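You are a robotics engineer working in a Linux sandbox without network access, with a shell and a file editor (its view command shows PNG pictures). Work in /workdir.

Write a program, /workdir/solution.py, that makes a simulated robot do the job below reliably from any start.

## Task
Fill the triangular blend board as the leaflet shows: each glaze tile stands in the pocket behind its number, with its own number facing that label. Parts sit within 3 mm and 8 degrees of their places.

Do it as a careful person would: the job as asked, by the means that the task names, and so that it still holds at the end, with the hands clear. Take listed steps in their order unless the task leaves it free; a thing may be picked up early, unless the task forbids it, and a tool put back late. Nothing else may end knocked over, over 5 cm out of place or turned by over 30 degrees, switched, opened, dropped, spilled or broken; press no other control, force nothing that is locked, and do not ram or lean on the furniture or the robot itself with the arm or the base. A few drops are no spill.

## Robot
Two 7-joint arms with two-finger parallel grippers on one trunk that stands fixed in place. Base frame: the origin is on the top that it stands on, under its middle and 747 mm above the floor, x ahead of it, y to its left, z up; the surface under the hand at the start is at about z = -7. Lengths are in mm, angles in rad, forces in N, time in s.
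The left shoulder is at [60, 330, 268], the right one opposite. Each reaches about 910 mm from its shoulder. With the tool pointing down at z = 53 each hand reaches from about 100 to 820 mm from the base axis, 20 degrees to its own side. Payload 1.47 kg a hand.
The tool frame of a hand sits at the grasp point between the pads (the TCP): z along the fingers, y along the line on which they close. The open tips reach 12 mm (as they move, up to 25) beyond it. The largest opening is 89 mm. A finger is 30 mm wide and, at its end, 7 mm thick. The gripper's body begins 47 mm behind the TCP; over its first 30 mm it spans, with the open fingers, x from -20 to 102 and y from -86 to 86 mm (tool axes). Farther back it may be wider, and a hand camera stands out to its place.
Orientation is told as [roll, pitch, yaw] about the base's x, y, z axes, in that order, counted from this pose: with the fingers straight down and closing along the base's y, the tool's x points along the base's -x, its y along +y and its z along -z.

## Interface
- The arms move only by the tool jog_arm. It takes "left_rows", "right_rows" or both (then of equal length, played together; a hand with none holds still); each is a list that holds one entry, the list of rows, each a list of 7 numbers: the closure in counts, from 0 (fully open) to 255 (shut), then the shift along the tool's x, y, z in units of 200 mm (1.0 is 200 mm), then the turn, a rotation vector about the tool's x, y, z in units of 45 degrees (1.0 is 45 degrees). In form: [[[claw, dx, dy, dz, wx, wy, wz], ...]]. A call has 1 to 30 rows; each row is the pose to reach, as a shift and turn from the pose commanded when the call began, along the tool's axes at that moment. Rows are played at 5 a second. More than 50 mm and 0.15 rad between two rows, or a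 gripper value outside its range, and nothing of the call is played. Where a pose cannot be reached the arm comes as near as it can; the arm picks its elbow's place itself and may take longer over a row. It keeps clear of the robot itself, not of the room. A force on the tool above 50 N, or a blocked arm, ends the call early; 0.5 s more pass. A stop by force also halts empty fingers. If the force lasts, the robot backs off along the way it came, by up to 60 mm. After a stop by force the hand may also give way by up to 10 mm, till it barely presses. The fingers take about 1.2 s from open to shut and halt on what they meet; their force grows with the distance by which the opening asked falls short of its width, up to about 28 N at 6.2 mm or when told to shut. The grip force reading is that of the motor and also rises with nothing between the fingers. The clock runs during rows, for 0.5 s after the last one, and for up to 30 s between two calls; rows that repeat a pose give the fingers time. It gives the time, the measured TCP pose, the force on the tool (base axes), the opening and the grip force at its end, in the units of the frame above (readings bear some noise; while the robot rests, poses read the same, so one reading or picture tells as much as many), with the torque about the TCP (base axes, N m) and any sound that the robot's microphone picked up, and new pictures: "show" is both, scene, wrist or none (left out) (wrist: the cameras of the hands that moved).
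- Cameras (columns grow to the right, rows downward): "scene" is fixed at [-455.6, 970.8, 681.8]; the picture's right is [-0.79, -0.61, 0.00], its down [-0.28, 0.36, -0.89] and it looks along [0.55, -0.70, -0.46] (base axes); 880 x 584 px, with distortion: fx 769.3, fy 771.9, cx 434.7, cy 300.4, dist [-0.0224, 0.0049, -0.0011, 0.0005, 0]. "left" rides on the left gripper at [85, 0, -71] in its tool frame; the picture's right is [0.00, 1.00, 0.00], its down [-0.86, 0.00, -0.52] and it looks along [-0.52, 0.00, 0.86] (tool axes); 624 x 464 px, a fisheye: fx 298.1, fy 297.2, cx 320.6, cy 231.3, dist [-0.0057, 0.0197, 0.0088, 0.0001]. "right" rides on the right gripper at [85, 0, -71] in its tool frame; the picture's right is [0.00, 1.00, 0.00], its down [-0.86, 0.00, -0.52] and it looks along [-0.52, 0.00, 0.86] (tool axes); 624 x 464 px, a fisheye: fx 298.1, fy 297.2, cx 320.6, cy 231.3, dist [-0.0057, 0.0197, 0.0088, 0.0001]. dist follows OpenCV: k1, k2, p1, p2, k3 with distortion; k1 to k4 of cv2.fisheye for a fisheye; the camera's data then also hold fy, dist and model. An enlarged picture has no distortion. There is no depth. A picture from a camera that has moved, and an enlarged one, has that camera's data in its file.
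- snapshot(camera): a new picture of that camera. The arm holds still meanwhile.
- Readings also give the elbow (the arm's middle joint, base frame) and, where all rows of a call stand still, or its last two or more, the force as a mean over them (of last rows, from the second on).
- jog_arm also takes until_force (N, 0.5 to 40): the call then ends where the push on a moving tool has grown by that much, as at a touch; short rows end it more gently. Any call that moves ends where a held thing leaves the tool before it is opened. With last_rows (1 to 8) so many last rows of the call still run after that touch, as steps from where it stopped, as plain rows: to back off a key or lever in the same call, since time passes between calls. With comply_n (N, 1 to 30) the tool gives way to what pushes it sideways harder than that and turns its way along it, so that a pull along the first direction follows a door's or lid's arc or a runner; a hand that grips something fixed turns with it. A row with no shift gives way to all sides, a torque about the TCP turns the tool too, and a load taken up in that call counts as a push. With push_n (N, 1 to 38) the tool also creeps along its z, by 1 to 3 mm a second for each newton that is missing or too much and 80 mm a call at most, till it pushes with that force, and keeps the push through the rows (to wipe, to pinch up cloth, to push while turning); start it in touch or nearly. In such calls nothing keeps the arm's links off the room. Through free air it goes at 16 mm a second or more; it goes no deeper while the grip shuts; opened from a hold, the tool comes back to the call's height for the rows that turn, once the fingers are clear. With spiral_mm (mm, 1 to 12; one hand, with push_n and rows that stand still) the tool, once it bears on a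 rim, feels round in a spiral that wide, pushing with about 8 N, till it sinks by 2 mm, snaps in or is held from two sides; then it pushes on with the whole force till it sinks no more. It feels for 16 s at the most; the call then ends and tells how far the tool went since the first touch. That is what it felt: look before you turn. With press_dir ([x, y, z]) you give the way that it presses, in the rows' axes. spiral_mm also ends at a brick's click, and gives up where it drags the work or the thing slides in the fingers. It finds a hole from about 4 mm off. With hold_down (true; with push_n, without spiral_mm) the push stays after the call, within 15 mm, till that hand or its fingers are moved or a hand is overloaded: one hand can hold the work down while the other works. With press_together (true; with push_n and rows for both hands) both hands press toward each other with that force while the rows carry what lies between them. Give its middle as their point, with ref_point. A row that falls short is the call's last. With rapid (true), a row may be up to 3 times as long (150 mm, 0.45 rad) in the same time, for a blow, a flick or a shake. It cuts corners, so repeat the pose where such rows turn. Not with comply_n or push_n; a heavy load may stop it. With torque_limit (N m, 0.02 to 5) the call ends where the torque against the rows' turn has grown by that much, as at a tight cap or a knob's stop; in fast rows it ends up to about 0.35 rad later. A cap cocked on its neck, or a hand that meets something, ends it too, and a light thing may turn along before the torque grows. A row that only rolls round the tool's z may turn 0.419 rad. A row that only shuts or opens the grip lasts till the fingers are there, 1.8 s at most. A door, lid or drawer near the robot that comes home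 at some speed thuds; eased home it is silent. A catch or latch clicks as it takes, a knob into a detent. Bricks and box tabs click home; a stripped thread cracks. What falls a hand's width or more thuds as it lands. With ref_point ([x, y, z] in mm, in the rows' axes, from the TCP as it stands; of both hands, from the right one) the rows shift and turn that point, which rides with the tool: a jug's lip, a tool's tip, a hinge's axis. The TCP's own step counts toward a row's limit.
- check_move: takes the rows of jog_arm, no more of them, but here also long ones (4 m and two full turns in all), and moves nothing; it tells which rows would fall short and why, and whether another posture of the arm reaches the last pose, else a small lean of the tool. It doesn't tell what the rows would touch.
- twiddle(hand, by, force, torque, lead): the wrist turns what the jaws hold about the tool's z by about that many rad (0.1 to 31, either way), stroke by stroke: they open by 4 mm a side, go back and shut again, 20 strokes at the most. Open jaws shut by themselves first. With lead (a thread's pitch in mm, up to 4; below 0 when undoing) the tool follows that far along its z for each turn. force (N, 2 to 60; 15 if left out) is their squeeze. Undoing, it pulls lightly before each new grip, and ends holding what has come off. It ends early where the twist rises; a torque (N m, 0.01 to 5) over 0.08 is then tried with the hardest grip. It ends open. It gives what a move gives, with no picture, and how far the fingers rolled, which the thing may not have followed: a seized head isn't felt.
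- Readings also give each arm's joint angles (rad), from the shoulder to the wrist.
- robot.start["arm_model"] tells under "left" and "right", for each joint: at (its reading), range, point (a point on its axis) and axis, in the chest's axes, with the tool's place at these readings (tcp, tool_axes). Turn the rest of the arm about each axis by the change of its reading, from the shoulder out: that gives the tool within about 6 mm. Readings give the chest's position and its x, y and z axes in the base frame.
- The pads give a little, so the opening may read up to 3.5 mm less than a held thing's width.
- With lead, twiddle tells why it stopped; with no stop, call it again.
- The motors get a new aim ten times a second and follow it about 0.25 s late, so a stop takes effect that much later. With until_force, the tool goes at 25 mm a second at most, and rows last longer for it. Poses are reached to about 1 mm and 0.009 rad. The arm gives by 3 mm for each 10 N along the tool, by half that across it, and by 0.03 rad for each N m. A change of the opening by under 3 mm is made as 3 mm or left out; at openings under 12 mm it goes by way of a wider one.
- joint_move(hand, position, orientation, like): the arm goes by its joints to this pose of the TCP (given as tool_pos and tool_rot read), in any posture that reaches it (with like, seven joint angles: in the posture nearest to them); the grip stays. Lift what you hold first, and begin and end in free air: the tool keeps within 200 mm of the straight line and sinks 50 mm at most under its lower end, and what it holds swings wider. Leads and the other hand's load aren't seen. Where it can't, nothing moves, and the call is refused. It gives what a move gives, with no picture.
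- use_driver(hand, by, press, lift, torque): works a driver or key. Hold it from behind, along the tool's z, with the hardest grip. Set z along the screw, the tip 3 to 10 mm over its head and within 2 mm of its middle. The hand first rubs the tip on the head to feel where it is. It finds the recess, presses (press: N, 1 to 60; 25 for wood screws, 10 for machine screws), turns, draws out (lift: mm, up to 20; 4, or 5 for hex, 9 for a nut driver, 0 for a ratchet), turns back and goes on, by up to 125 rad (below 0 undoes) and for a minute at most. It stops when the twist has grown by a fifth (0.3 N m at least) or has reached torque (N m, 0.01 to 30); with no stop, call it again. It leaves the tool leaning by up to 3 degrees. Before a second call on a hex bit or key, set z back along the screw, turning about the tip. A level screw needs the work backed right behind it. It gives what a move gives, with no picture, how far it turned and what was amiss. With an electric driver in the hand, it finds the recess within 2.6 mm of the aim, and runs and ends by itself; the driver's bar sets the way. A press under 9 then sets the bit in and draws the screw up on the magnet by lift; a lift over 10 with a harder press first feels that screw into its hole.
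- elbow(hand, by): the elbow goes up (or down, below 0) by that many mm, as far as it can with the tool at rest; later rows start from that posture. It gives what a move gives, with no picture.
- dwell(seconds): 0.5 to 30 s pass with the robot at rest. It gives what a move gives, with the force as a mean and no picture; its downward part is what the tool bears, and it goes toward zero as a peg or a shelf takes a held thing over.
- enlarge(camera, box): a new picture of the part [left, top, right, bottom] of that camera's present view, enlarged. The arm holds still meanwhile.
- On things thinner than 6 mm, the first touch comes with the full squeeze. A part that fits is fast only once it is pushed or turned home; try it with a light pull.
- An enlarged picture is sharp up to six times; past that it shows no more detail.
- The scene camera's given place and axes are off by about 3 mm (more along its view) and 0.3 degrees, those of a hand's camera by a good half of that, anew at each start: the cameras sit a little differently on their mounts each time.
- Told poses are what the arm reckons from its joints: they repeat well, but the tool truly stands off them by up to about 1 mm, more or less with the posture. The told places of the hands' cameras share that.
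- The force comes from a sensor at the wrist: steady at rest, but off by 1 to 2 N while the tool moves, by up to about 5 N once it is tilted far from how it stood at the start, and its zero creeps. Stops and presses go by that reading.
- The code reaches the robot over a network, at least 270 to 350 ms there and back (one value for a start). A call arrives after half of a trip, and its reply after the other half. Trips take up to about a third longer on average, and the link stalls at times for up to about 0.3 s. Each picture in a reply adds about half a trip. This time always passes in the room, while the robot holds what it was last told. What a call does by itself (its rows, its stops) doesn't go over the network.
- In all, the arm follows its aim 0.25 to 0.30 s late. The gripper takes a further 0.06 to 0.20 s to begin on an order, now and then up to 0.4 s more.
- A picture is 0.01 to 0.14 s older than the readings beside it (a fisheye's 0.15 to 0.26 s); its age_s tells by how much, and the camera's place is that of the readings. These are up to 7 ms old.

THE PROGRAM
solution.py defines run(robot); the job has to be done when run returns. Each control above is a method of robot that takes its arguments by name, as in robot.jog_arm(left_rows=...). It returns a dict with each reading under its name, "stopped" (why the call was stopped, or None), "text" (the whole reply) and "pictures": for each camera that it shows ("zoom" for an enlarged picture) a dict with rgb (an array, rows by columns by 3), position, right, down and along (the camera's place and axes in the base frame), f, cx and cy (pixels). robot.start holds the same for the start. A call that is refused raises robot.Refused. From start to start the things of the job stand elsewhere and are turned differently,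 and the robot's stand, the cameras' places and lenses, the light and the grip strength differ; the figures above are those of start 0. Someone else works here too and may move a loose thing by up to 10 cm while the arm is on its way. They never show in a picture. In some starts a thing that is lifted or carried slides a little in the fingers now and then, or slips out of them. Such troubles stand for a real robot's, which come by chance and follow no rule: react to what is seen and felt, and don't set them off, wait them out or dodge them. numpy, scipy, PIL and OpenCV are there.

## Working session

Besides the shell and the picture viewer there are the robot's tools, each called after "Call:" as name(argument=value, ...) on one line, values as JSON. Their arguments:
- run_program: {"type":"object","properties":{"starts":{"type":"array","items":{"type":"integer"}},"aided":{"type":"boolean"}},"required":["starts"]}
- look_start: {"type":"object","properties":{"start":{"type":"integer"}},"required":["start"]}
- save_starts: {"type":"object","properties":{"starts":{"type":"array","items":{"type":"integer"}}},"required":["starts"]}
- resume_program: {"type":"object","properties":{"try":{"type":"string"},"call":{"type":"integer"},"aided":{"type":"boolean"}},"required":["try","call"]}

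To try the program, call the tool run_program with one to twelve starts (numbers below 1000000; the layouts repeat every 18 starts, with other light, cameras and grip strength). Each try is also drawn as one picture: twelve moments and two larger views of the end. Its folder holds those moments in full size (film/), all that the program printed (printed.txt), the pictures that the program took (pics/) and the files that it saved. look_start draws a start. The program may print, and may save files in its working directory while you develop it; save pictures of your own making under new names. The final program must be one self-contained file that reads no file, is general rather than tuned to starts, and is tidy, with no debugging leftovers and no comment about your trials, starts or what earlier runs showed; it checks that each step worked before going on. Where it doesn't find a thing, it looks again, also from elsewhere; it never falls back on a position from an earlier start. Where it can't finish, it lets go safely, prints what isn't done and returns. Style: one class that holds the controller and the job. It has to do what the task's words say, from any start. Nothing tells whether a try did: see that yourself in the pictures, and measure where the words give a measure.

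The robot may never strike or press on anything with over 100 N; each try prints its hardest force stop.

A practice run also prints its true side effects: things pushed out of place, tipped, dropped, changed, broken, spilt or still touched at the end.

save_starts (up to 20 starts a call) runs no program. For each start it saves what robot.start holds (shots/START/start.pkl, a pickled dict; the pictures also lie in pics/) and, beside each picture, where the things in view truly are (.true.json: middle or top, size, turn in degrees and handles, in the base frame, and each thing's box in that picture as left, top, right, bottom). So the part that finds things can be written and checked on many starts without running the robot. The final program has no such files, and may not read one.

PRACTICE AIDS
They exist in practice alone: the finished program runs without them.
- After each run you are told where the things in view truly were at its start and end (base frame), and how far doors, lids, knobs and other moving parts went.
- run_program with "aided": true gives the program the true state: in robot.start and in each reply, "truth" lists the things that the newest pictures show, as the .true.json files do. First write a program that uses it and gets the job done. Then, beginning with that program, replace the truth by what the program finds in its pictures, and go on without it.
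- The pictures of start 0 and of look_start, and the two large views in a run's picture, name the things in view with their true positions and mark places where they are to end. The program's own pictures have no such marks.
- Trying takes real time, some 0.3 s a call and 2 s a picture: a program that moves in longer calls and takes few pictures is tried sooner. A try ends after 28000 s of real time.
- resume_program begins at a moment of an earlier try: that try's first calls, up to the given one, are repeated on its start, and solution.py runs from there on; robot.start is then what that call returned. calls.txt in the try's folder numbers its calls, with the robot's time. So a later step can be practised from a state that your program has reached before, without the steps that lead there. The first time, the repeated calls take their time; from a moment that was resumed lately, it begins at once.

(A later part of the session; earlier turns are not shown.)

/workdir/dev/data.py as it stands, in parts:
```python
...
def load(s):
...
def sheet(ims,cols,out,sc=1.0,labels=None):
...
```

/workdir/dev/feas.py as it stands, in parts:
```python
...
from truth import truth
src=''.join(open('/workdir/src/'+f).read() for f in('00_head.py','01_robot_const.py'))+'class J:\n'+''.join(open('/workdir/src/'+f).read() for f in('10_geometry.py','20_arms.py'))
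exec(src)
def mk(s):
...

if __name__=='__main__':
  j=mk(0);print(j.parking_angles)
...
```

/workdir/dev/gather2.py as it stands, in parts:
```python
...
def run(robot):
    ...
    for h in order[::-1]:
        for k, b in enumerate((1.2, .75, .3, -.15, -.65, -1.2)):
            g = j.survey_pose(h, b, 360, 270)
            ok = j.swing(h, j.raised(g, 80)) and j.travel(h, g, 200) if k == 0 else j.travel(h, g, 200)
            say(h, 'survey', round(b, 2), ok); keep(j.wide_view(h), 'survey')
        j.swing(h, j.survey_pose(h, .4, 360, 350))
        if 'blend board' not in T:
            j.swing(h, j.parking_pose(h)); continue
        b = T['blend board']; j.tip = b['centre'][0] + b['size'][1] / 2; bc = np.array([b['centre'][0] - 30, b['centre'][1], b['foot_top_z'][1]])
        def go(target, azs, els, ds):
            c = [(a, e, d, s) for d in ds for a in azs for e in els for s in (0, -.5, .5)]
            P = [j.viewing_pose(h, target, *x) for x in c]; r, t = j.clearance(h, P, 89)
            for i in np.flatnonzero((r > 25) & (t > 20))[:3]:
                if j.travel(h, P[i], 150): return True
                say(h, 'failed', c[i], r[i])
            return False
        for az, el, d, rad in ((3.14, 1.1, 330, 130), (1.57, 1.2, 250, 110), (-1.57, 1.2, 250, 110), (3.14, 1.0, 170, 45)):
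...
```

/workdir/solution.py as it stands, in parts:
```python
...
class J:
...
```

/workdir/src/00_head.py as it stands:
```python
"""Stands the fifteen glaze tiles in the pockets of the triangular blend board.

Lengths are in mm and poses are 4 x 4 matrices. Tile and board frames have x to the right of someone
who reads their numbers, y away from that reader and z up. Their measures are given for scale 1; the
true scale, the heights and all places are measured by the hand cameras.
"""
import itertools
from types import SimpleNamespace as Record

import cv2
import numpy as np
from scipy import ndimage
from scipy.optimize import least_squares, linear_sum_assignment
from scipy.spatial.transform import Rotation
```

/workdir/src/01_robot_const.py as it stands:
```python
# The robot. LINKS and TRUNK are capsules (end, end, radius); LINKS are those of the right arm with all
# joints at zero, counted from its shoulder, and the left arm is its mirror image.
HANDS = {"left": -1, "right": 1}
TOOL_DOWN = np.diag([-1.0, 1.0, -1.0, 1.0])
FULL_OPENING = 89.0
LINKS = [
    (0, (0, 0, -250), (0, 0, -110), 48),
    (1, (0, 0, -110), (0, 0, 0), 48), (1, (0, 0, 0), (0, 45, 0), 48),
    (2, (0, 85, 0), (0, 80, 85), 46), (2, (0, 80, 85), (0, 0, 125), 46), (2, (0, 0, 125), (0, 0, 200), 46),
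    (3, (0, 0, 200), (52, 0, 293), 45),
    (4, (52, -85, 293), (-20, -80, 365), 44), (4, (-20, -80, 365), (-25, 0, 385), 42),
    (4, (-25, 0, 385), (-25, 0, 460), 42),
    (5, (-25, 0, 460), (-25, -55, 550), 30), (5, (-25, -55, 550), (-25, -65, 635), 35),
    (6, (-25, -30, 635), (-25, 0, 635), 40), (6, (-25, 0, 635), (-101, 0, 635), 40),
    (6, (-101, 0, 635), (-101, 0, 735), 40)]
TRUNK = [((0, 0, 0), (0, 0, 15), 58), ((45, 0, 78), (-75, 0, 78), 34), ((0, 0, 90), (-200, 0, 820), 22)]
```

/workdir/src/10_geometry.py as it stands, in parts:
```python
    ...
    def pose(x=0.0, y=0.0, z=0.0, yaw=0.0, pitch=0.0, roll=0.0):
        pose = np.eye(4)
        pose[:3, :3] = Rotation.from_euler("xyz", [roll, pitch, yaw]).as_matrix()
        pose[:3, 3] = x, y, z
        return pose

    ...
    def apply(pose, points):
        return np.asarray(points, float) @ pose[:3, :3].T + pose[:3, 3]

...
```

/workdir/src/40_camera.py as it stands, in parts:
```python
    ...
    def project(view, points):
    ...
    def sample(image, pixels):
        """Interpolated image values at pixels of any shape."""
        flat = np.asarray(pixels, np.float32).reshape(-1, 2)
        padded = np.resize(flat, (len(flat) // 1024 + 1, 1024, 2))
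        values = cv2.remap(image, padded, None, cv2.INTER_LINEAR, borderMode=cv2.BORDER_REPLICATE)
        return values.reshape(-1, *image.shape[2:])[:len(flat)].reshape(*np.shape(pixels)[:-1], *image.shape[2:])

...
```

View /workdir/dev/m1.png

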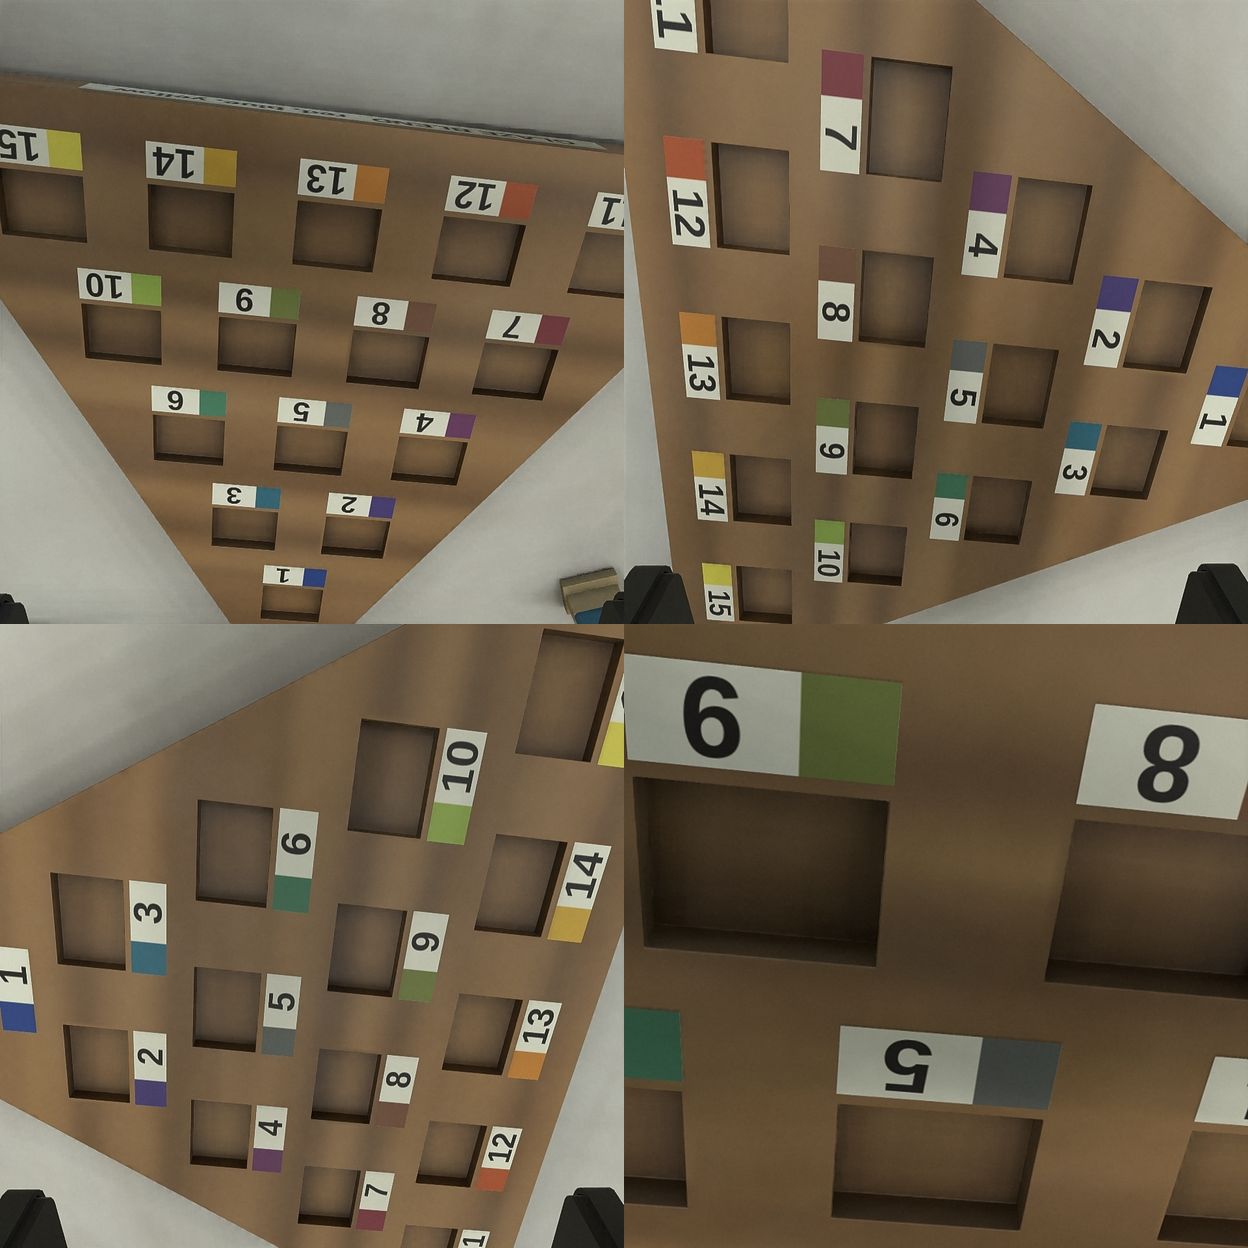

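View /workdir/dev/m2.png

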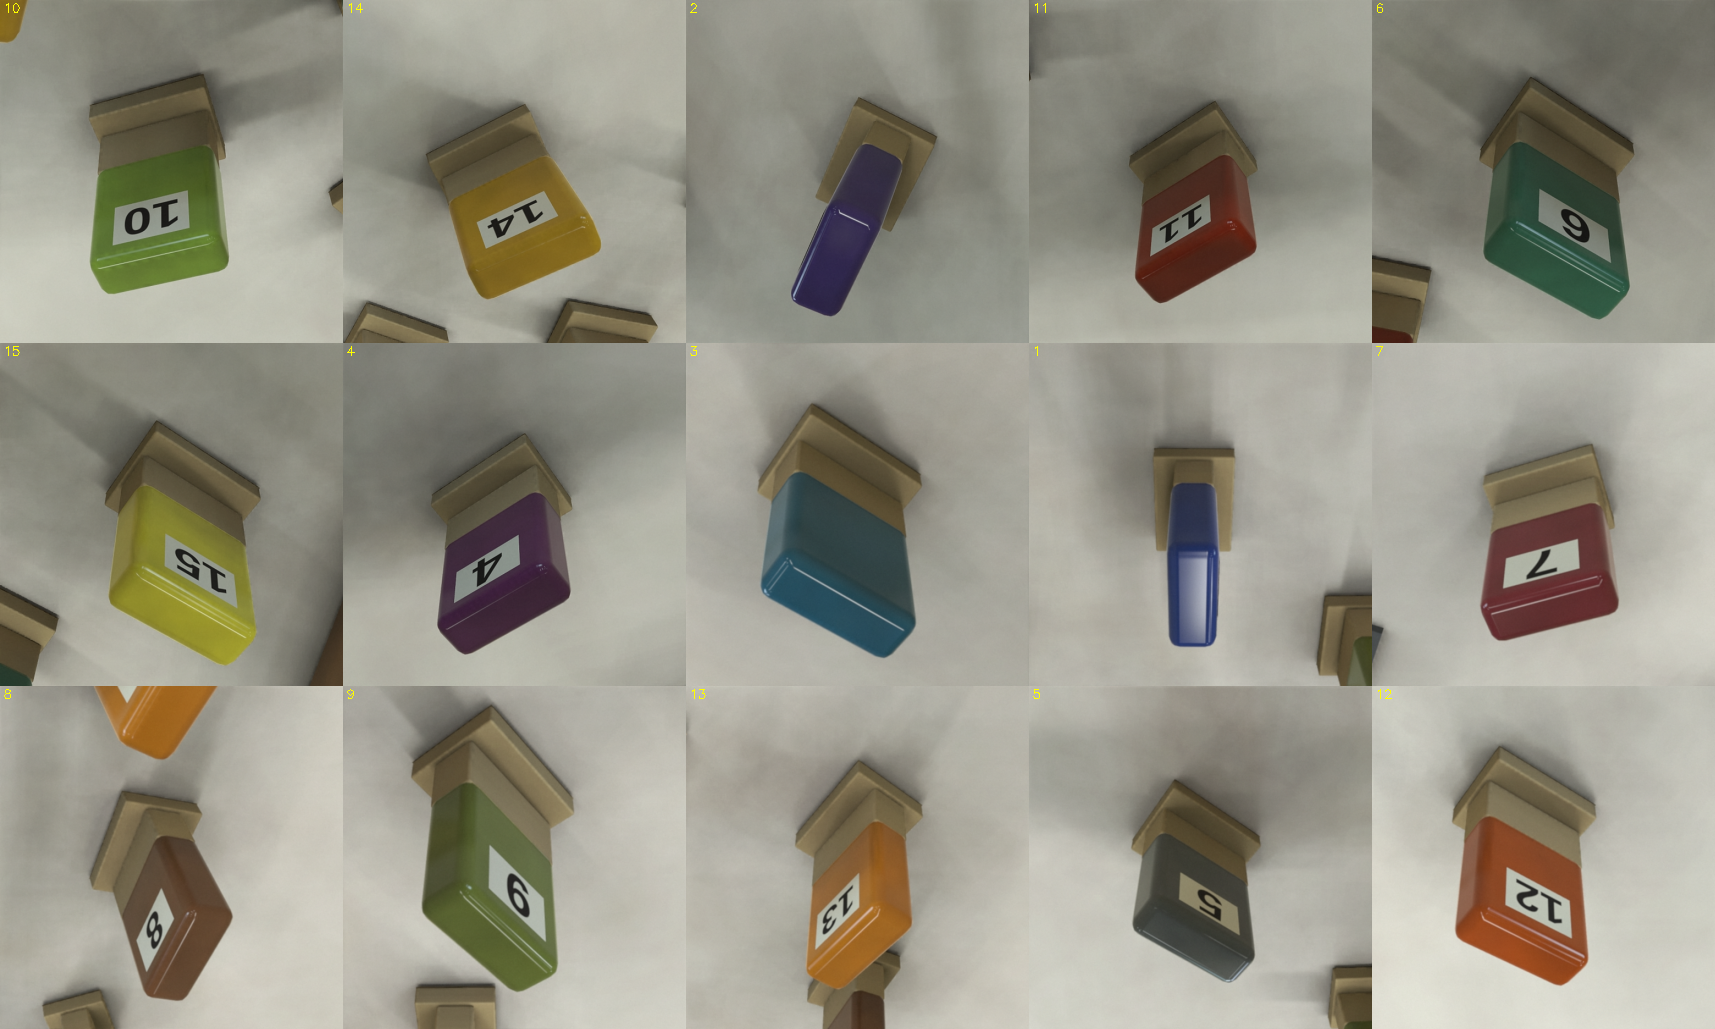

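```bash
cd /workdir && cat > dev/base.py <<'E'
import sys; sys.path.insert(0,'/workdir/dev')
src=''.join(open(f'/workdir/src/{f}').read() for f in ('00_head.py','01_robot_const.py'))+'class J:\n'+''.join(open(f'/workdir/src/{f}').read() for f in ('10_geometry.py','20_arms.py','30_motion.py','40_camera.py'))
exec(src)
from data import *
j=J()
def edge_search(v,P,Tn,reach,img=None):
    img=v.img
    px=j.project(v,P); al=j.project(v,P+Tn*.5)-px; al/=np.linalg.norm(al,axis=1,keepdims=True); nr=al[:,::-1]*[-1,1]
    off=np.arange(-reach-1,reach+1.01,.5)
    g=px[:,None,None]+off[None,:,None,None]*nr[:,None,None]+np.arange(-3,4,1.5)[None,None,:,None]*al[:,None,None]
    prof=j.sample(img,g).mean(2)
    gr=np.linalg.norm(prof[:,4:]-prof[:,:-4],axis=2)[:, :]
    o=off[2:-2]
    k=(gr*np.exp(-.5*(o/reach)**2))[:,1:-1].argmax(1)+1; i=np.arange(len(k))
    a,b,c=gr[i,k-1],gr[i,k],gr[i,k+1]; d=np.clip(.5*(a-c)/np.minimum(a-2*b+c,-1e-6),-1,1)
    h,w=img.shape[:2]
    ok=(px>reach+3).all(1)&(px<np.array([w,h])-reach-3).all(1)&(b>=a)&(b>=c)
    return px+(o[k]+.5*d)[:,None]*nr,nr,b*ok
def seg(a,b,n,m=.12):
    a=np.array(a,float);b=np.array(b,float); t=np.linspace(m,1-m,n)[:,None]
    return np.c_[a+t*(b-a),np.tile((b-a)/np.linalg.norm(b-a),(n,1))]
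def P6(p):
    M=np.eye(4); M[:3,:3]=Rotation.from_rotvec(p[3:6]).as_matrix(); M[:3,3]=p[:3]; return M
def draw(v,P,col=(0,255,0),im=None):
    im=v.rgb.copy() if im is None else im
    for p in j.project(v,P): 
        if np.abs(p).max()<5000: cv2.circle(im,tuple(np.round(p*16).astype(int)),12,col,-1,cv2.LINE_AA,4)
    return im
E
cat > dev/mboard.py <<'E'
from base import *
names='py pw pd lw0 lw1 ls ly0 ly1 lz'.split()
g0=np.array([50,32.8,24.7,-16.7,16.7,-4.8,-27.7,-15,0.])
def model(g):
    py,pw,pd,lw0,lw1,ls,ly0,ly1,lz=g; E=[];K=[]
    for r in range(5):
        for i in range(r+1):
            c=np.array([57*(i-r/2),107.5-py*r,0]); x=pw/2;y=pd/2
            S=[((-x,-y,0),(x,-y,0)),((x,-y,0),(x,y,0)),((x,y,0),(-x,y,0)),((-x,y,0),(-x,-y,0)),
               ((ls,ly0,lz),(lw1,ly0,lz)),((lw1,ly0,lz),(lw1,ly1,lz)),((lw1,ly1,lz),(ls,ly1,lz)),((ls,ly0,lz),(ls,ly1,lz)),((lw0,ly0,lz),(lw0,ly1,lz))]
            for k,(a,b) in enumerate(S): E.append(seg(c+a,c+b,4)); K+=[k]*4
    return np.vstack(E),np.array(K)
for s in map(int,sys.argv[1:]):
    d=load(s); b=d.T['blend board']; sc=b['size'][0]/360
    V=[v for v in d.views if v.kind=='board']
    B=j.pose(*b['centre'][:2],b['foot_top_z'][1],np.radians(b['yaw']))
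    for v in V: v.img=cv2.GaussianBlur(np.sqrt(v.rgb.astype(np.float32))*16,(0,0),.7); v.pose0=v.pose.copy()
    g=g0.copy(); X=np.zeros((len(V),6))
    for it,reach in enumerate((18,14,10,6,4,3,3)):
        E,K=model(g); obs=[]
        for v,x in zip(V,X):
            M=B@P6(x); u,n,w=edge_search(v,j.apply(M,E[:,:3]*sc),E[:,3:]@M[:3,:3].T,reach); ok=(w>8)&((K>=4)&(K<7) if it<3 else True); obs.append((ok,u[ok],n[ok]))
        def res(p):
            E,_=model(p[:9]) if it>2 else (E0,0); r=[((j.project(v,j.apply(B@P6(x),E[ok,:3]*sc))-u)*n).sum(1) for v,x,(ok,u,n) in zip(V,p[9:].reshape(-1,6),obs)]
            return np.r_[np.concatenate(r),(p[:9]-g0)*.01,(p[9:].reshape(-1,6)*[.05,.05,.05,10,10,10]).ravel()*(1 if it>2 else 10)]
        E0=E
        r=least_squares(res,np.r_[g,X.ravel()],loss='cauchy',f_scale=reach/6,x_scale='jac',max_nfev=12); g=r.x[:9]; X=r.x[9:].reshape(-1,6)
    print(s,round(sc,3),dict(zip(names,g.round(2).tolist())),'med',np.median(np.abs(r.fun)).round(2))
    print(np.c_[X[:,:3],np.degrees(X[:,3:])].round(2))
    E,_=model(g); sheet([draw(v,j.apply(B@P6(x),E[:,:3]*sc)) for v,x in zip(V,X)][:4],2,'/workdir/dev/m1.png')
E
cd dev && time python3 mboard.py 1 3 8
```

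```text
1 1.033 {'py': 50.13, 'pw': 32.7, 'pd': 24.86, 'lw0': -16.68, 'lw1': 16.76, 'ls': -4.7, 'ly0': -27.55, 'ly1': -14.65, 'lz': 0.54} med 0.11
[[ 0.39 -2.34  4.08  0.32 -0.34  0.06]
 [ 1.42 -3.62  2.77 -0.08 -0.26  0.12]
 [-1.57 -3.21  3.03  0.4   0.15  0.09]
 [-0.21 -2.84  2.63  0.25 -0.3   0.08]
 [ 2.29 -7.53  7.   -0.11 -0.24 -0.07]
 [-2.27 -5.52  5.99 -0.01  0.05 -0.03]
 [ 2.75 -2.28  6.37  0.25 -0.18 -0.03]
 [ 1.85 -3.38 -0.44 -5.23 -0.36 -0.26]]
3 1.056 {'py': 50.13, 'pw': 32.68, 'pd': 24.85, 'lw0': -16.65, 'lw1': 16.78, 'ls': -4.72, 'ly0': -27.58, 'ly1': -14.62, 'lz': 0.59} med 0.13
[[-2.44 -6.64  4.1  -0.13  0.06  0.36]
 [-1.81 -2.66  3.43  0.02  0.26  0.42]
 [ 0.9  -5.62  3.58  0.06  0.    0.39]
 [-1.93 -5.63  2.48 -0.09  0.07  0.42]
 [ 0.31 -7.24  4.5  -0.05  0.01  0.29]
 [-1.34 -5.07  3.52  0.19  0.03  0.29]
 [ 1.44 -4.27  3.8  -0.07  0.04  0.32]
 [ 0.92 -5.06  2.24 -2.07  0.16  0.4 ]]
8 1.031 {'py': 50.13, 'pw': 32.75, 'pd': 24.91, 'lw0': -16.64, 'lw1': 16.76, 'ls': -4.67, 'ly0': -27.54, 'ly1': -14.67, 'lz': 0.52} med 0.06
[[-0.89 -5.29  5.02 -0.13  0.02 -0.4 ]
 [-0.28 -4.32  4.17 -0.07  0.18 -0.37]
 [-1.15 -5.13  4.42  0.05  0.04 -0.32]
 [-0.78 -3.87  2.31 -4.42  0.91  0.15]
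 [ 2.97 -5.79  1.31 -0.23 -0.13 -0.37]
 [-0.43 -7.79  0.61 -0.19  0.21 -0.39]
 [ 0.08 -1.16  1.18  0.15 -0.07 -0.35]
 [ 2.4  -3.67 -1.19 -4.31  0.78  0.12]]
real	0m18.438s
user	0m29.555s
sys	0m0.103s
```

```bash
cd /workdir/dev && python3 - <<'E'
from base import *
d=load(1)
V=[v for v in d.views if v.kind=='tile']
sheet([V[0].rgb,V[8].rgb,V[2].rgb,V[11].rgb],2,'m1.png',1.3)
E
```

```text
(no output)
```

View /workdir/dev/m1.png

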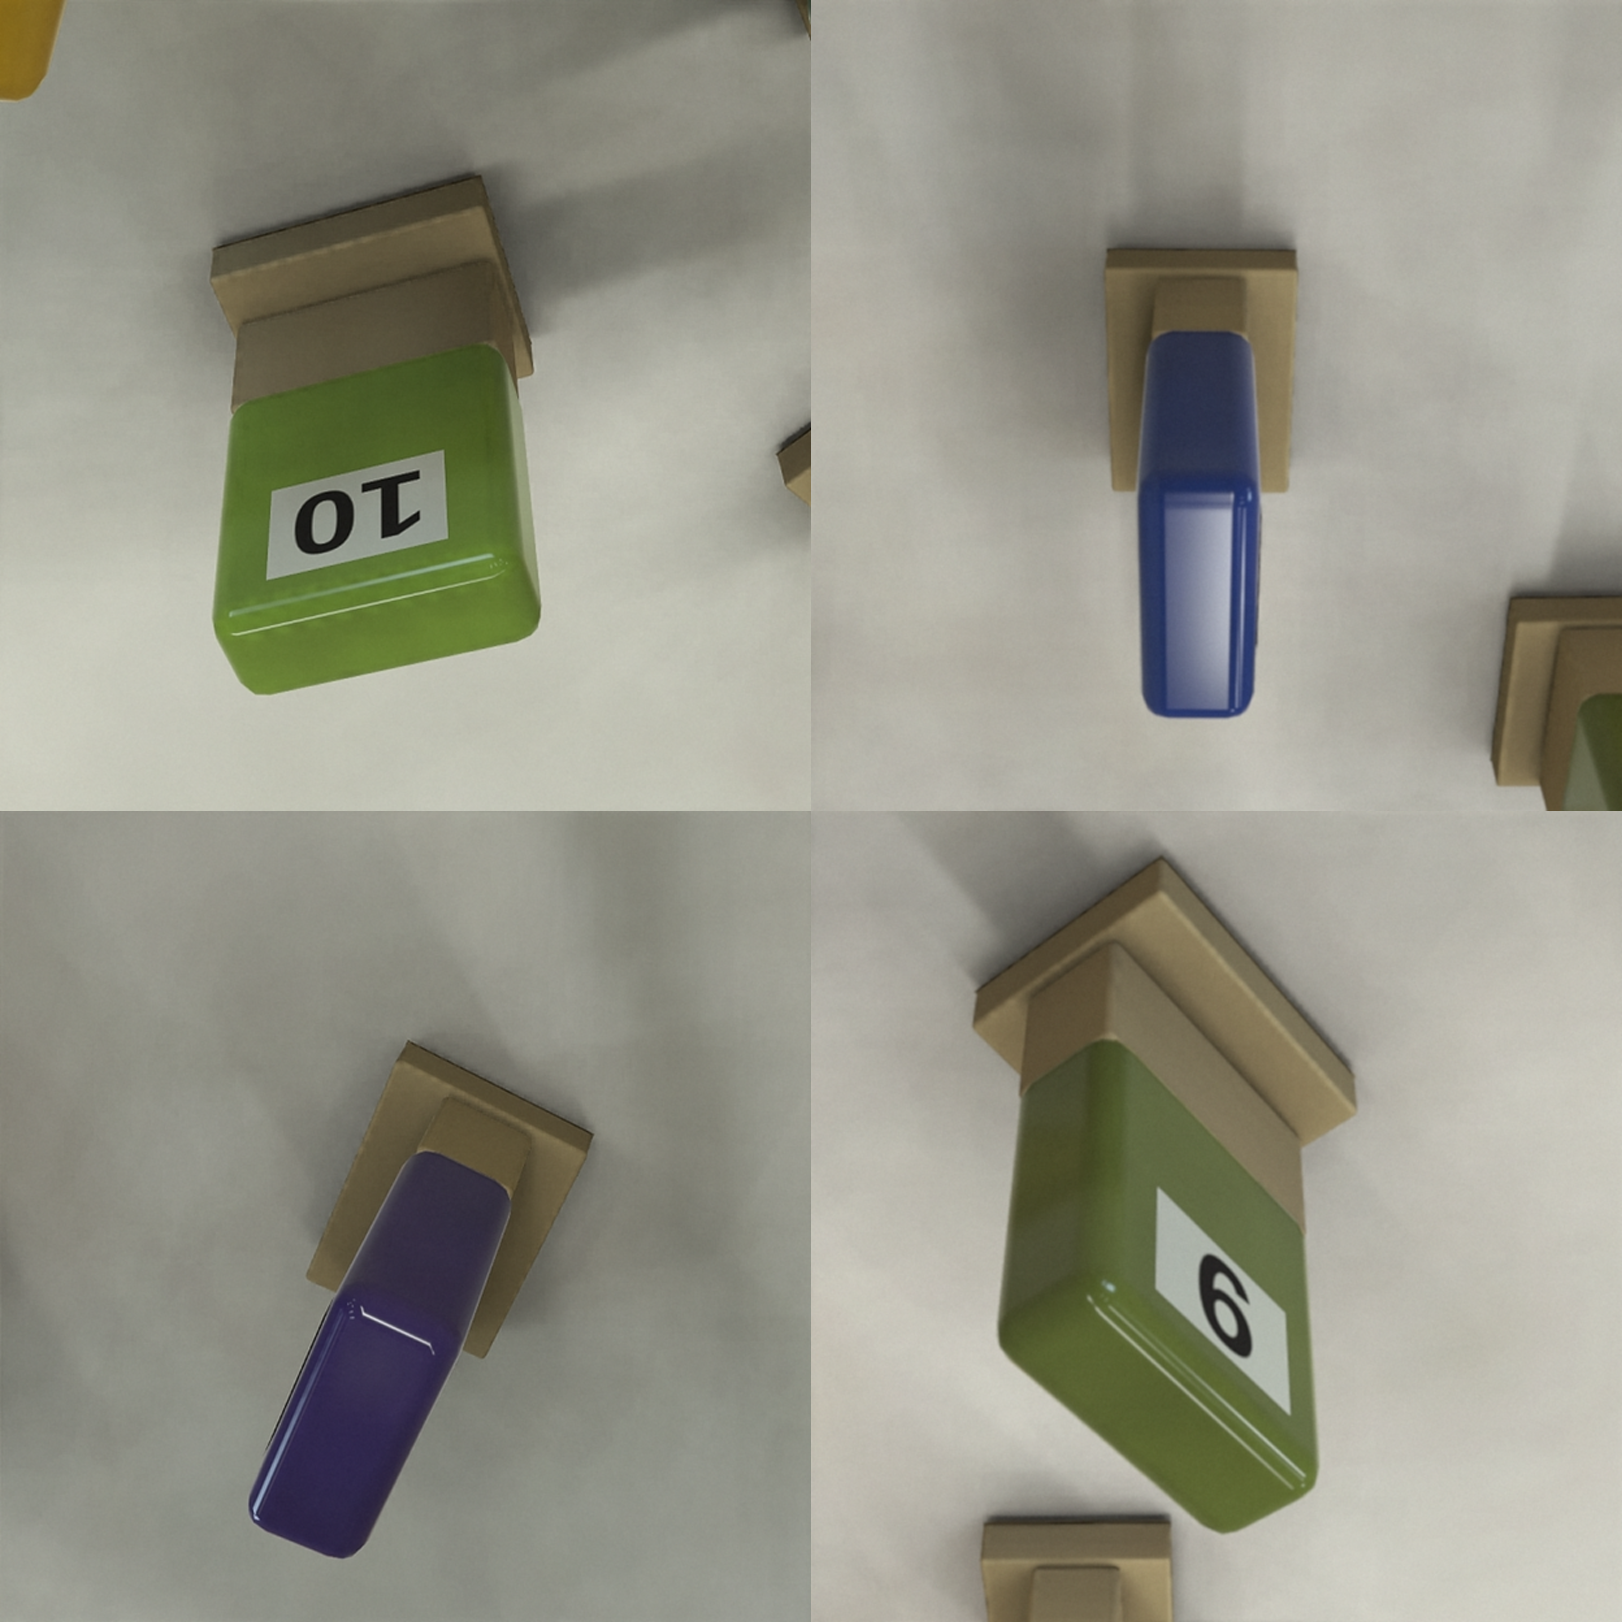

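```bash
cd /workdir/dev && cat > mtile.py <<'E'
from base import *
names='fx fy fh sx sy bx by b0 b1 r lx l0 l1 ly'.split()
g0=np.array([16,12,6,14,5,15,5.6,22,58.5,2.5,9,38,52,-6.2])
def boxes(g,dh=0):
    fx,fy,fh,sx,sy,bx,by,b0,b1,r,lx,l0,l1,ly=g
    return [((0,0,fh/2),(fx,fy,fh/2),.3),((0,0,(fh+b0+4)/2),(sx,sy,(b0+4-fh)/2),.4),((0,0,(b0+b1+dh)/2),(bx,by,(b1+dh-b0)/2),r)]
def hits(eye,P,c,h):
    d=P-eye; d=np.where(np.abs(d)<1e-9,1e-9,d); a=(np.array(c)-h-eye)/d; b=(np.array(c)+h-eye)/d
    lo=np.minimum(a,b).max(1); hi=np.maximum(a,b).min(1); return (lo<hi)&(lo<1)
def model(g,eye,dh=0,dl=0,sel=None):
    E=[];own=[];S=[];k=0
    for bi,(c,h,r) in enumerate(boxes(g,dh)):
        c=np.array(c,float);h=np.array(h,float)
        for ax in range(3):
            u,w=(ax+1)%3,(ax+2)%3
            for su in(-1,1):
                for sw in(-1,1):
                    m=c.copy(); m[u]+=su*(h[u]-r); m[w]+=sw*(h[w]-r); t=np.eye(3)[ax]
                    n=np.cross(t,m-eye); n/=np.linalg.norm(n); n*=np.sign(n[u]*su+n[w]*sw)
                    sil=n[u]*su>0 and n[w]*sw>0
                    E.append(seg(m+r*n-t*(h[ax]-r),m+r*n+t*(h[ax]-r),6)); own+=[bi]*6; S+=[sil and not(bi==2 and ax<2 and m[2]<c[2]) and not (bi==1 and ax<2)]*6
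    lx,l0,l1,ly=g[10:]; C=[(-lx,ly,l0+dl),(lx,ly,l0+dl),(lx,ly,l1+dl),(-lx,ly,l1+dl)]
    for a,b in zip(C,C[1:]+C[:1]): E.append(seg(a,b,6)); own+=[2]*6; S+=[eye[1]<-35]*6
    E=np.vstack(E);own=np.array(own);S=np.array(S)
    if sel is not None: return E[sel]
    for bi,(c,h,r) in enumerate(boxes(g,dh)): S&=~(hits(eye,E[:,:3],c,np.array(h)+.3)&(own!=bi))
    return E,S
if __name__=='__main__':
  for s in map(int,sys.argv[1:]):
    d=load(s); b=d.T['blend board']; sc=b['size'][0]/360
    V=[v for v in d.views if v.kind=='tile']
    for v in V:
        v.img=cv2.GaussianBlur(np.sqrt(v.rgb.astype(np.float32))*16,(0,0),.7); t=d.T[v.n]; v.B=j.pose(*t['centre'][:2],t['foot_top_z'][0],np.radians(t['yaw']))
    g=g0.copy(); X=np.zeros((len(V),8)); n=len(g)
    def pts(v,g,x,sel=None):
        M=v.B@P6(x); eye=j.apply(np.linalg.inv(M),v.pose[:3,3])/sc
        return M,model(g,eye,x[6],x[7],sel)
    for it,reach in enumerate((28,18,12,8,6,4,3)):
        obs=[]
        for v,x in zip(V,X):
            M,(E,S)=pts(v,g,x); S=np.flatnonzero(S); u,nn,w=edge_search(v,j.apply(M,E[S,:3]*sc),E[S,3:]@M[:3,:3].T,reach); ok=w>8; obs.append((S[ok],u[ok],nn[ok]))
        def res1(i,g,x):
            v=V[i];S,u,nn=obs[i]; M,E=pts(v,g,x,S); return np.r_[((j.project(v,j.apply(M,E[:,:3]*sc))-u)*nn).sum(1),x*[.3,.3,.3,300,300,3,.3,.3]]
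        for _ in range(3):
            H=np.zeros((n+X.size,)*2);b_=np.zeros(len(H)); allr=[]
            for i in range(len(V)):
                p=np.r_[g,X[i]]; r=res1(i,g,X[i]); Jm=np.array([(res1(i,(p+e)[:n],(p+e)[n:])-r)/1e-4 for e in np.eye(n+8)*1e-4]).T
                w=1/(1+(r/(reach/5))**2); w[-8:]=1; ix=np.r_[:n,n+8*i:n+8*i+8]; H[np.ix_(ix,ix)]+=Jm.T@(Jm*w[:,None]); b_[ix]+=Jm.T@(w*r); allr+=list(r[:-8])
            H[:n,:n]+=np.eye(n)*(100 if it<1 else .1); st=-np.linalg.solve(H,b_); g=g+st[:n]; X=X+st[n:].reshape(-1,8)
    k=16/g[0]
    print(s,round(sc,3),dict(zip(names,(g).round(2).tolist())),'med',np.median(np.abs(allr)).round(2))
    print('  dh',{v.n:(round(x[6],1),round(x[7],1)) for v,x in sorted(zip(V,X.tolist()),key=lambda a:a[0].n)})
    ims=[]
    for v,x in zip(V,X):
        M,(E,S)=pts(v,g,x); ims.append(draw(v,j.apply(M,E[S,:3]*sc),(255,0,255)))
    sheet(ims[:6],3,'/workdir/dev/m1.png',.8)
E
time OMP_NUM_THREADS=1 python3 mtile.py 3 8 1
```

```text
3 1.056 {'fx': 16.08, 'fy': 12.02, 'fh': 6.21, 'sx': 15.06, 'sy': 5.52, 'bx': 15.46, 'by': 6.11, 'b0': 22.37, 'b1': 57.13, 'r': 2.97, 'lx': 9.11, 'l0': 40.42, 'l1': 53.68, 'ly': -6.47} med 0.11
  dh {1: (0.3, 0.0), 2: (0.1, -0.8), 3: (-0.1, -1.0), 4: (0.8, -0.1), 5: (2.6, 1.4), 6: (1.2, 0.2), 7: (-0.0, 0.0), 8: (-5.1, 0.0), 9: (-0.1, 0.0), 10: (0.8, -0.1), 11: (1.8, 0.0), 12: (-5.3, 0.0), 13: (0.1, -0.7), 14: (2.1, 1.1), 15: (0.8, 0.0)}
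8 1.031 {'fx': 15.94, 'fy': 11.86, 'fh': 6.8, 'sx': 14.91, 'sy': 5.44, 'bx': 15.36, 'by': 6.14, 'b0': 23.21, 'b1': 57.39, 'r': 3.08, 'lx': 8.97, 'l0': 38.94, 'l1': 52.01, 'ly': -6.42} med 0.12
  dh {1: (-1.2, 0.0), 2: (-0.1, 1.0), 3: (-0.4, 0.7), 4: (0.7, 1.5), 5: (0.4, 0.0), 6: (0.3, 0.0), 7: (-0.5, 0.6), 8: (0.1, 1.4), 9: (-0.9, -0.0), 10: (-1.2, 0.0), 11: (1.1, -8.8), 12: (-0.4, 0.7), 13: (-0.4, 0.7), 14: (1.1, 2.2), 15: (1.3, 0.0)}
1 1.033 {'fx': 16.1, 'fy': 12.0, 'fh': 7.39, 'sx': 15.07, 'sy': 5.49, 'bx': 15.65, 'by': 6.25, 'b0': 17.5, 'b1': 58.7, 'r': 3.41, 'lx': 9.13, 'l0': 38.2, 'l1': 51.45, 'ly': -6.51} med 0.13
  dh {1: (-0.6, 0.0), 2: (-1.7, 0.0), 3: (0.6, 0.0), 4: (-0.3, -10.8), 5: (1.6, 4.3), 6: (0.6, 3.4), 7: (0.1, 2.9), 8: (-0.3, 2.5), 9: (-0.9, 1.9), 10: (-1.2, 1.5), 11: (0.9, -7.1), 12: (-0.5, 2.2), 13: (0.0, 2.9), 14: (0.6, 3.3), 15: (1.1, -6.9)}
real	0m35.938s
user	0m35.813s
sys	0m0.124s
```

View /workdir/dev/m1.png

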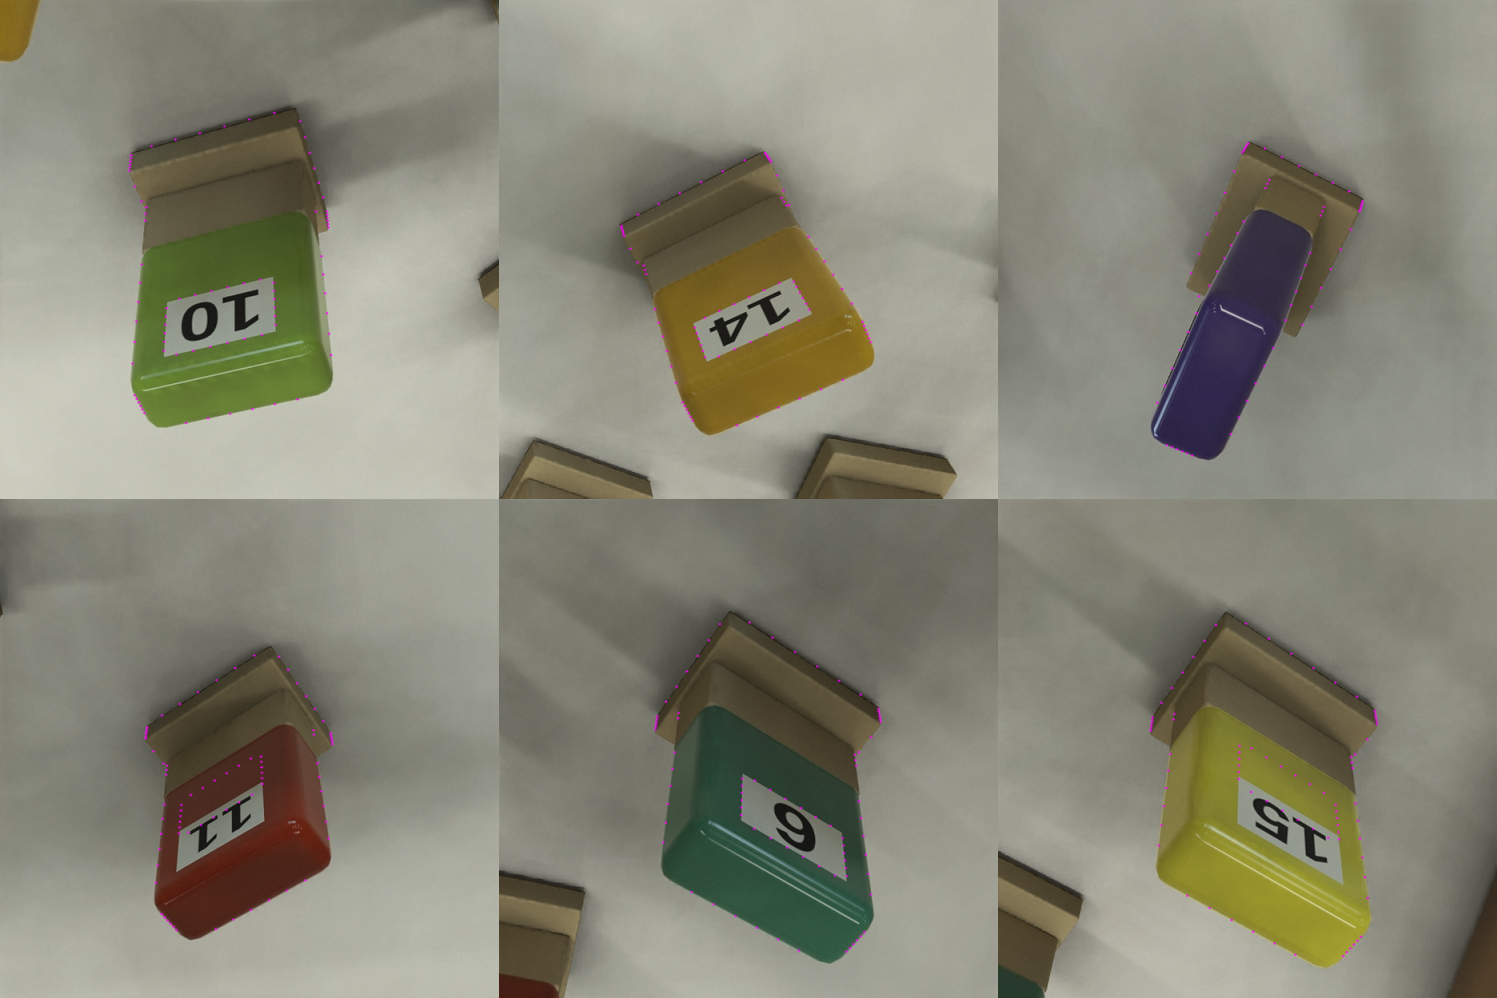

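```bash
cd /workdir/dev && sed -i 's/^g0=.*/g0=np.array([16,12,6,15,5.5,15.45,6.15,22,58.3,3,9,41.1,54.2,-6.45])/; s/(28,18,12,8,6,4,3)/(18,12,8,6,4,3)/' mtile.py && cat >> mtile.py <<'E'
    ims=[]
    for v,x in sorted(zip(V,X),key=lambda a:a[0].n):
        M,_=pts(v,g,x); xx,zz=np.meshgrid(np.arange(-20,20,.2),np.arange(64,-2,-.2)); eye=j.apply(np.linalg.inv(M),v.pose[:3,3])
        im=j.sample(v.rgb,j.project(v,j.apply(M,np.dstack([xx,0*xx+6.2*np.sign(eye[1]),zz])*sc))).copy()
        im[[int((64-z)*5) for z in range(0,61,10)],:12]=255; ims.append(im)
    sheet(ims,8,'/workdir/dev/m2.png',1,sorted(v.n for v in V))
E
time OMP_NUM_THREADS=1 python3 mtile.py 3 8 6 1
```

```text
3 1.056 {'fx': 16.02, 'fy': 11.99, 'fh': 6.2, 'sx': 14.99, 'sy': 5.51, 'bx': 15.41, 'by': 6.1, 'b0': 23.02, 'b1': 57.81, 'r': 2.99, 'lx': 9.08, 'l0': 40.3, 'l1': 53.51, 'ly': -6.45} med 0.11
  dh {1: (-0.4, 0.0), 2: (-0.7, -0.8), 3: (-0.9, -1.0), 4: (-0.0, -0.1), 5: (1.8, 1.4), 6: (0.3, 0.2), 7: (-0.8, 0.0), 8: (0.5, 0.0), 9: (-1.0, 0.0), 10: (-0.1, -0.1), 11: (1.0, 0.0), 12: (-0.2, 0.0), 13: (-0.8, -0.8), 14: (1.2, 1.1), 15: (0.2, 0.0)}
8 1.031 {'fx': 16.14, 'fy': 11.9, 'fh': 6.63, 'sx': 15.16, 'sy': 5.39, 'bx': 15.52, 'by': 6.17, 'b0': 15.65, 'b1': 57.3, 'r': 3.08, 'lx': 9.07, 'l0': 40.08, 'l1': 52.74, 'ly': -6.49} med 0.12
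  dh {1: (-0.9, 0.0), 2: (0.3, 0.5), 3: (-4.8, -3.4), 4: (1.0, 1.1), 5: (1.3, 0.0), 6: (0.1, 0.0), 7: (0.5, 0.1), 8: (-1.0, 1.6), 9: (-1.8, -1.6), 10: (-1.3, 0.0), 11: (1.9, -0.2), 12: (0.5, 0.7), 13: (0.5, 0.2), 14: (1.2, 1.0), 15: (2.6, 0.0)}
6 0.967 {'fx': 15.72, 'fy': 11.88, 'fh': 7.42, 'sx': 14.69, 'sy': 5.53, 'bx': 15.16, 'by': 5.98, 'b0': 20.83, 'b1': 57.48, 'r': 2.72, 'lx': 8.97, 'l0': 40.91, 'l1': 51.64, 'ly': -6.39} med 0.12
  dh {1: (-0.0, 0.0), 2: (-0.3, 1.2), 3: (0.1, 0.0), 4: (-0.4, 0.0), 5: (1.1, 0.0), 6: (0.6, 0.0), 7: (-0.7, -0.6), 8: (-1.0, -1.5), 9: (-1.5, -2.0), 10: (-0.7, 0.9), 11: (1.5, 0.8), 12: (-0.1, -0.8), 13: (0.2, -0.5), 14: (0.6, 2.2), 15: (0.5, 0.1)}
1 1.033 {'fx': 16.11, 'fy': 11.99, 'fh': 7.48, 'sx': 15.07, 'sy': 5.5, 'bx': 15.65, 'by': 6.25, 'b0': 18.8, 'b1': 58.7, 'r': 3.41, 'lx': 9.12, 'l0': 40.95, 'l1': 51.83, 'ly': -6.49} med 0.13
  dh {1: (-0.6, 0.0), 2: (-1.7, 0.0), 3: (0.5, 0.0), 4: (-0.3, -7.7), 5: (1.5, 3.9), 6: (0.7, -2.1), 7: (0.2, 0.1), 8: (-0.3, -0.4), 9: (-0.2, 5.6), 10: (-2.0, -2.0), 11: (0.9, 3.2), 12: (-0.5, -0.6), 13: (0.1, 2.7), 14: (0.6, 0.4), 15: (1.1, -3.3)}
real	0m41.085s
user	0m40.985s
sys	0m0.100s
```

View /workdir/dev/m2.png

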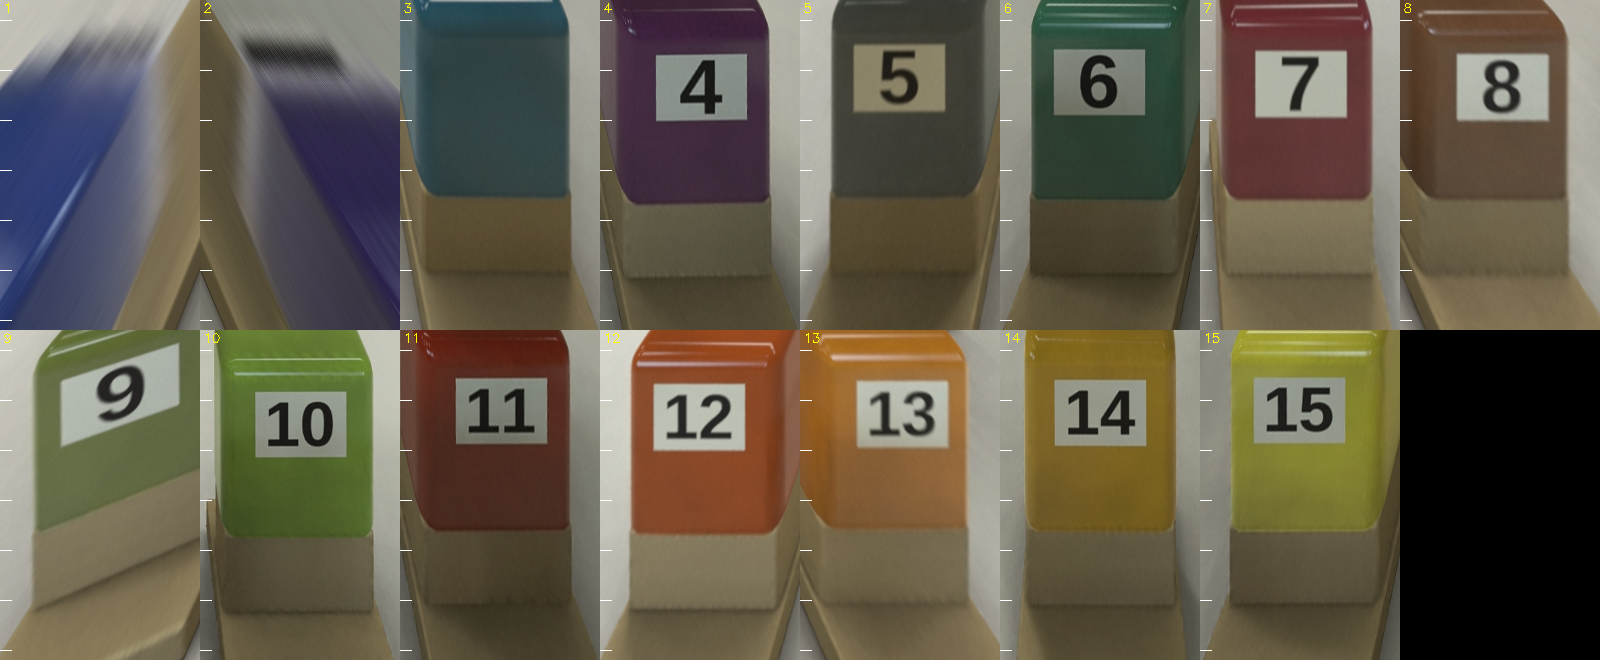

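```bash
cd /workdir/dev && python3 - <<'E'
from base import *
d=load(3)
sheet([v.rgb for v in d.views if v.kind=='survey'],3,'m1.png',.9)
print({k:(t['centre'][:2],t['yaw']) for k,t in d.T.items()})
E
```

```text
{1: ([385.0, 306.0], -77.0), 2: ([350.0, -300.0], -103.0), 3: ([320.0, 279.0], -94.0), 4: ([161.0, -178.0], -71.0), 5: ([165.0, 410.0], 139.0), 6: ([410.0, -133.0], -82.0), 7: ([135.0, 239.0], -69.0), 8: ([445.0, 329.0], -101.0), 9: ([300.0, 360.0], -91.0), 10: ([477.0, -179.0], -98.0), 11: ([430.0, -200.0], -107.0), 13: ([456.0, 442.0], -102.0), 14: ([212.0, -289.0], -42.0), 15: ([338.0, -152.0], -112.0), 'leaflet': ([640.0, -12.0], -87.0), 'blend board': ([366.0, 66.0], -89.0), 12: ([101.0, 419.0], -152.0), 'beige kiln shelf': ([304.0, -920.0], -89.0)}
```

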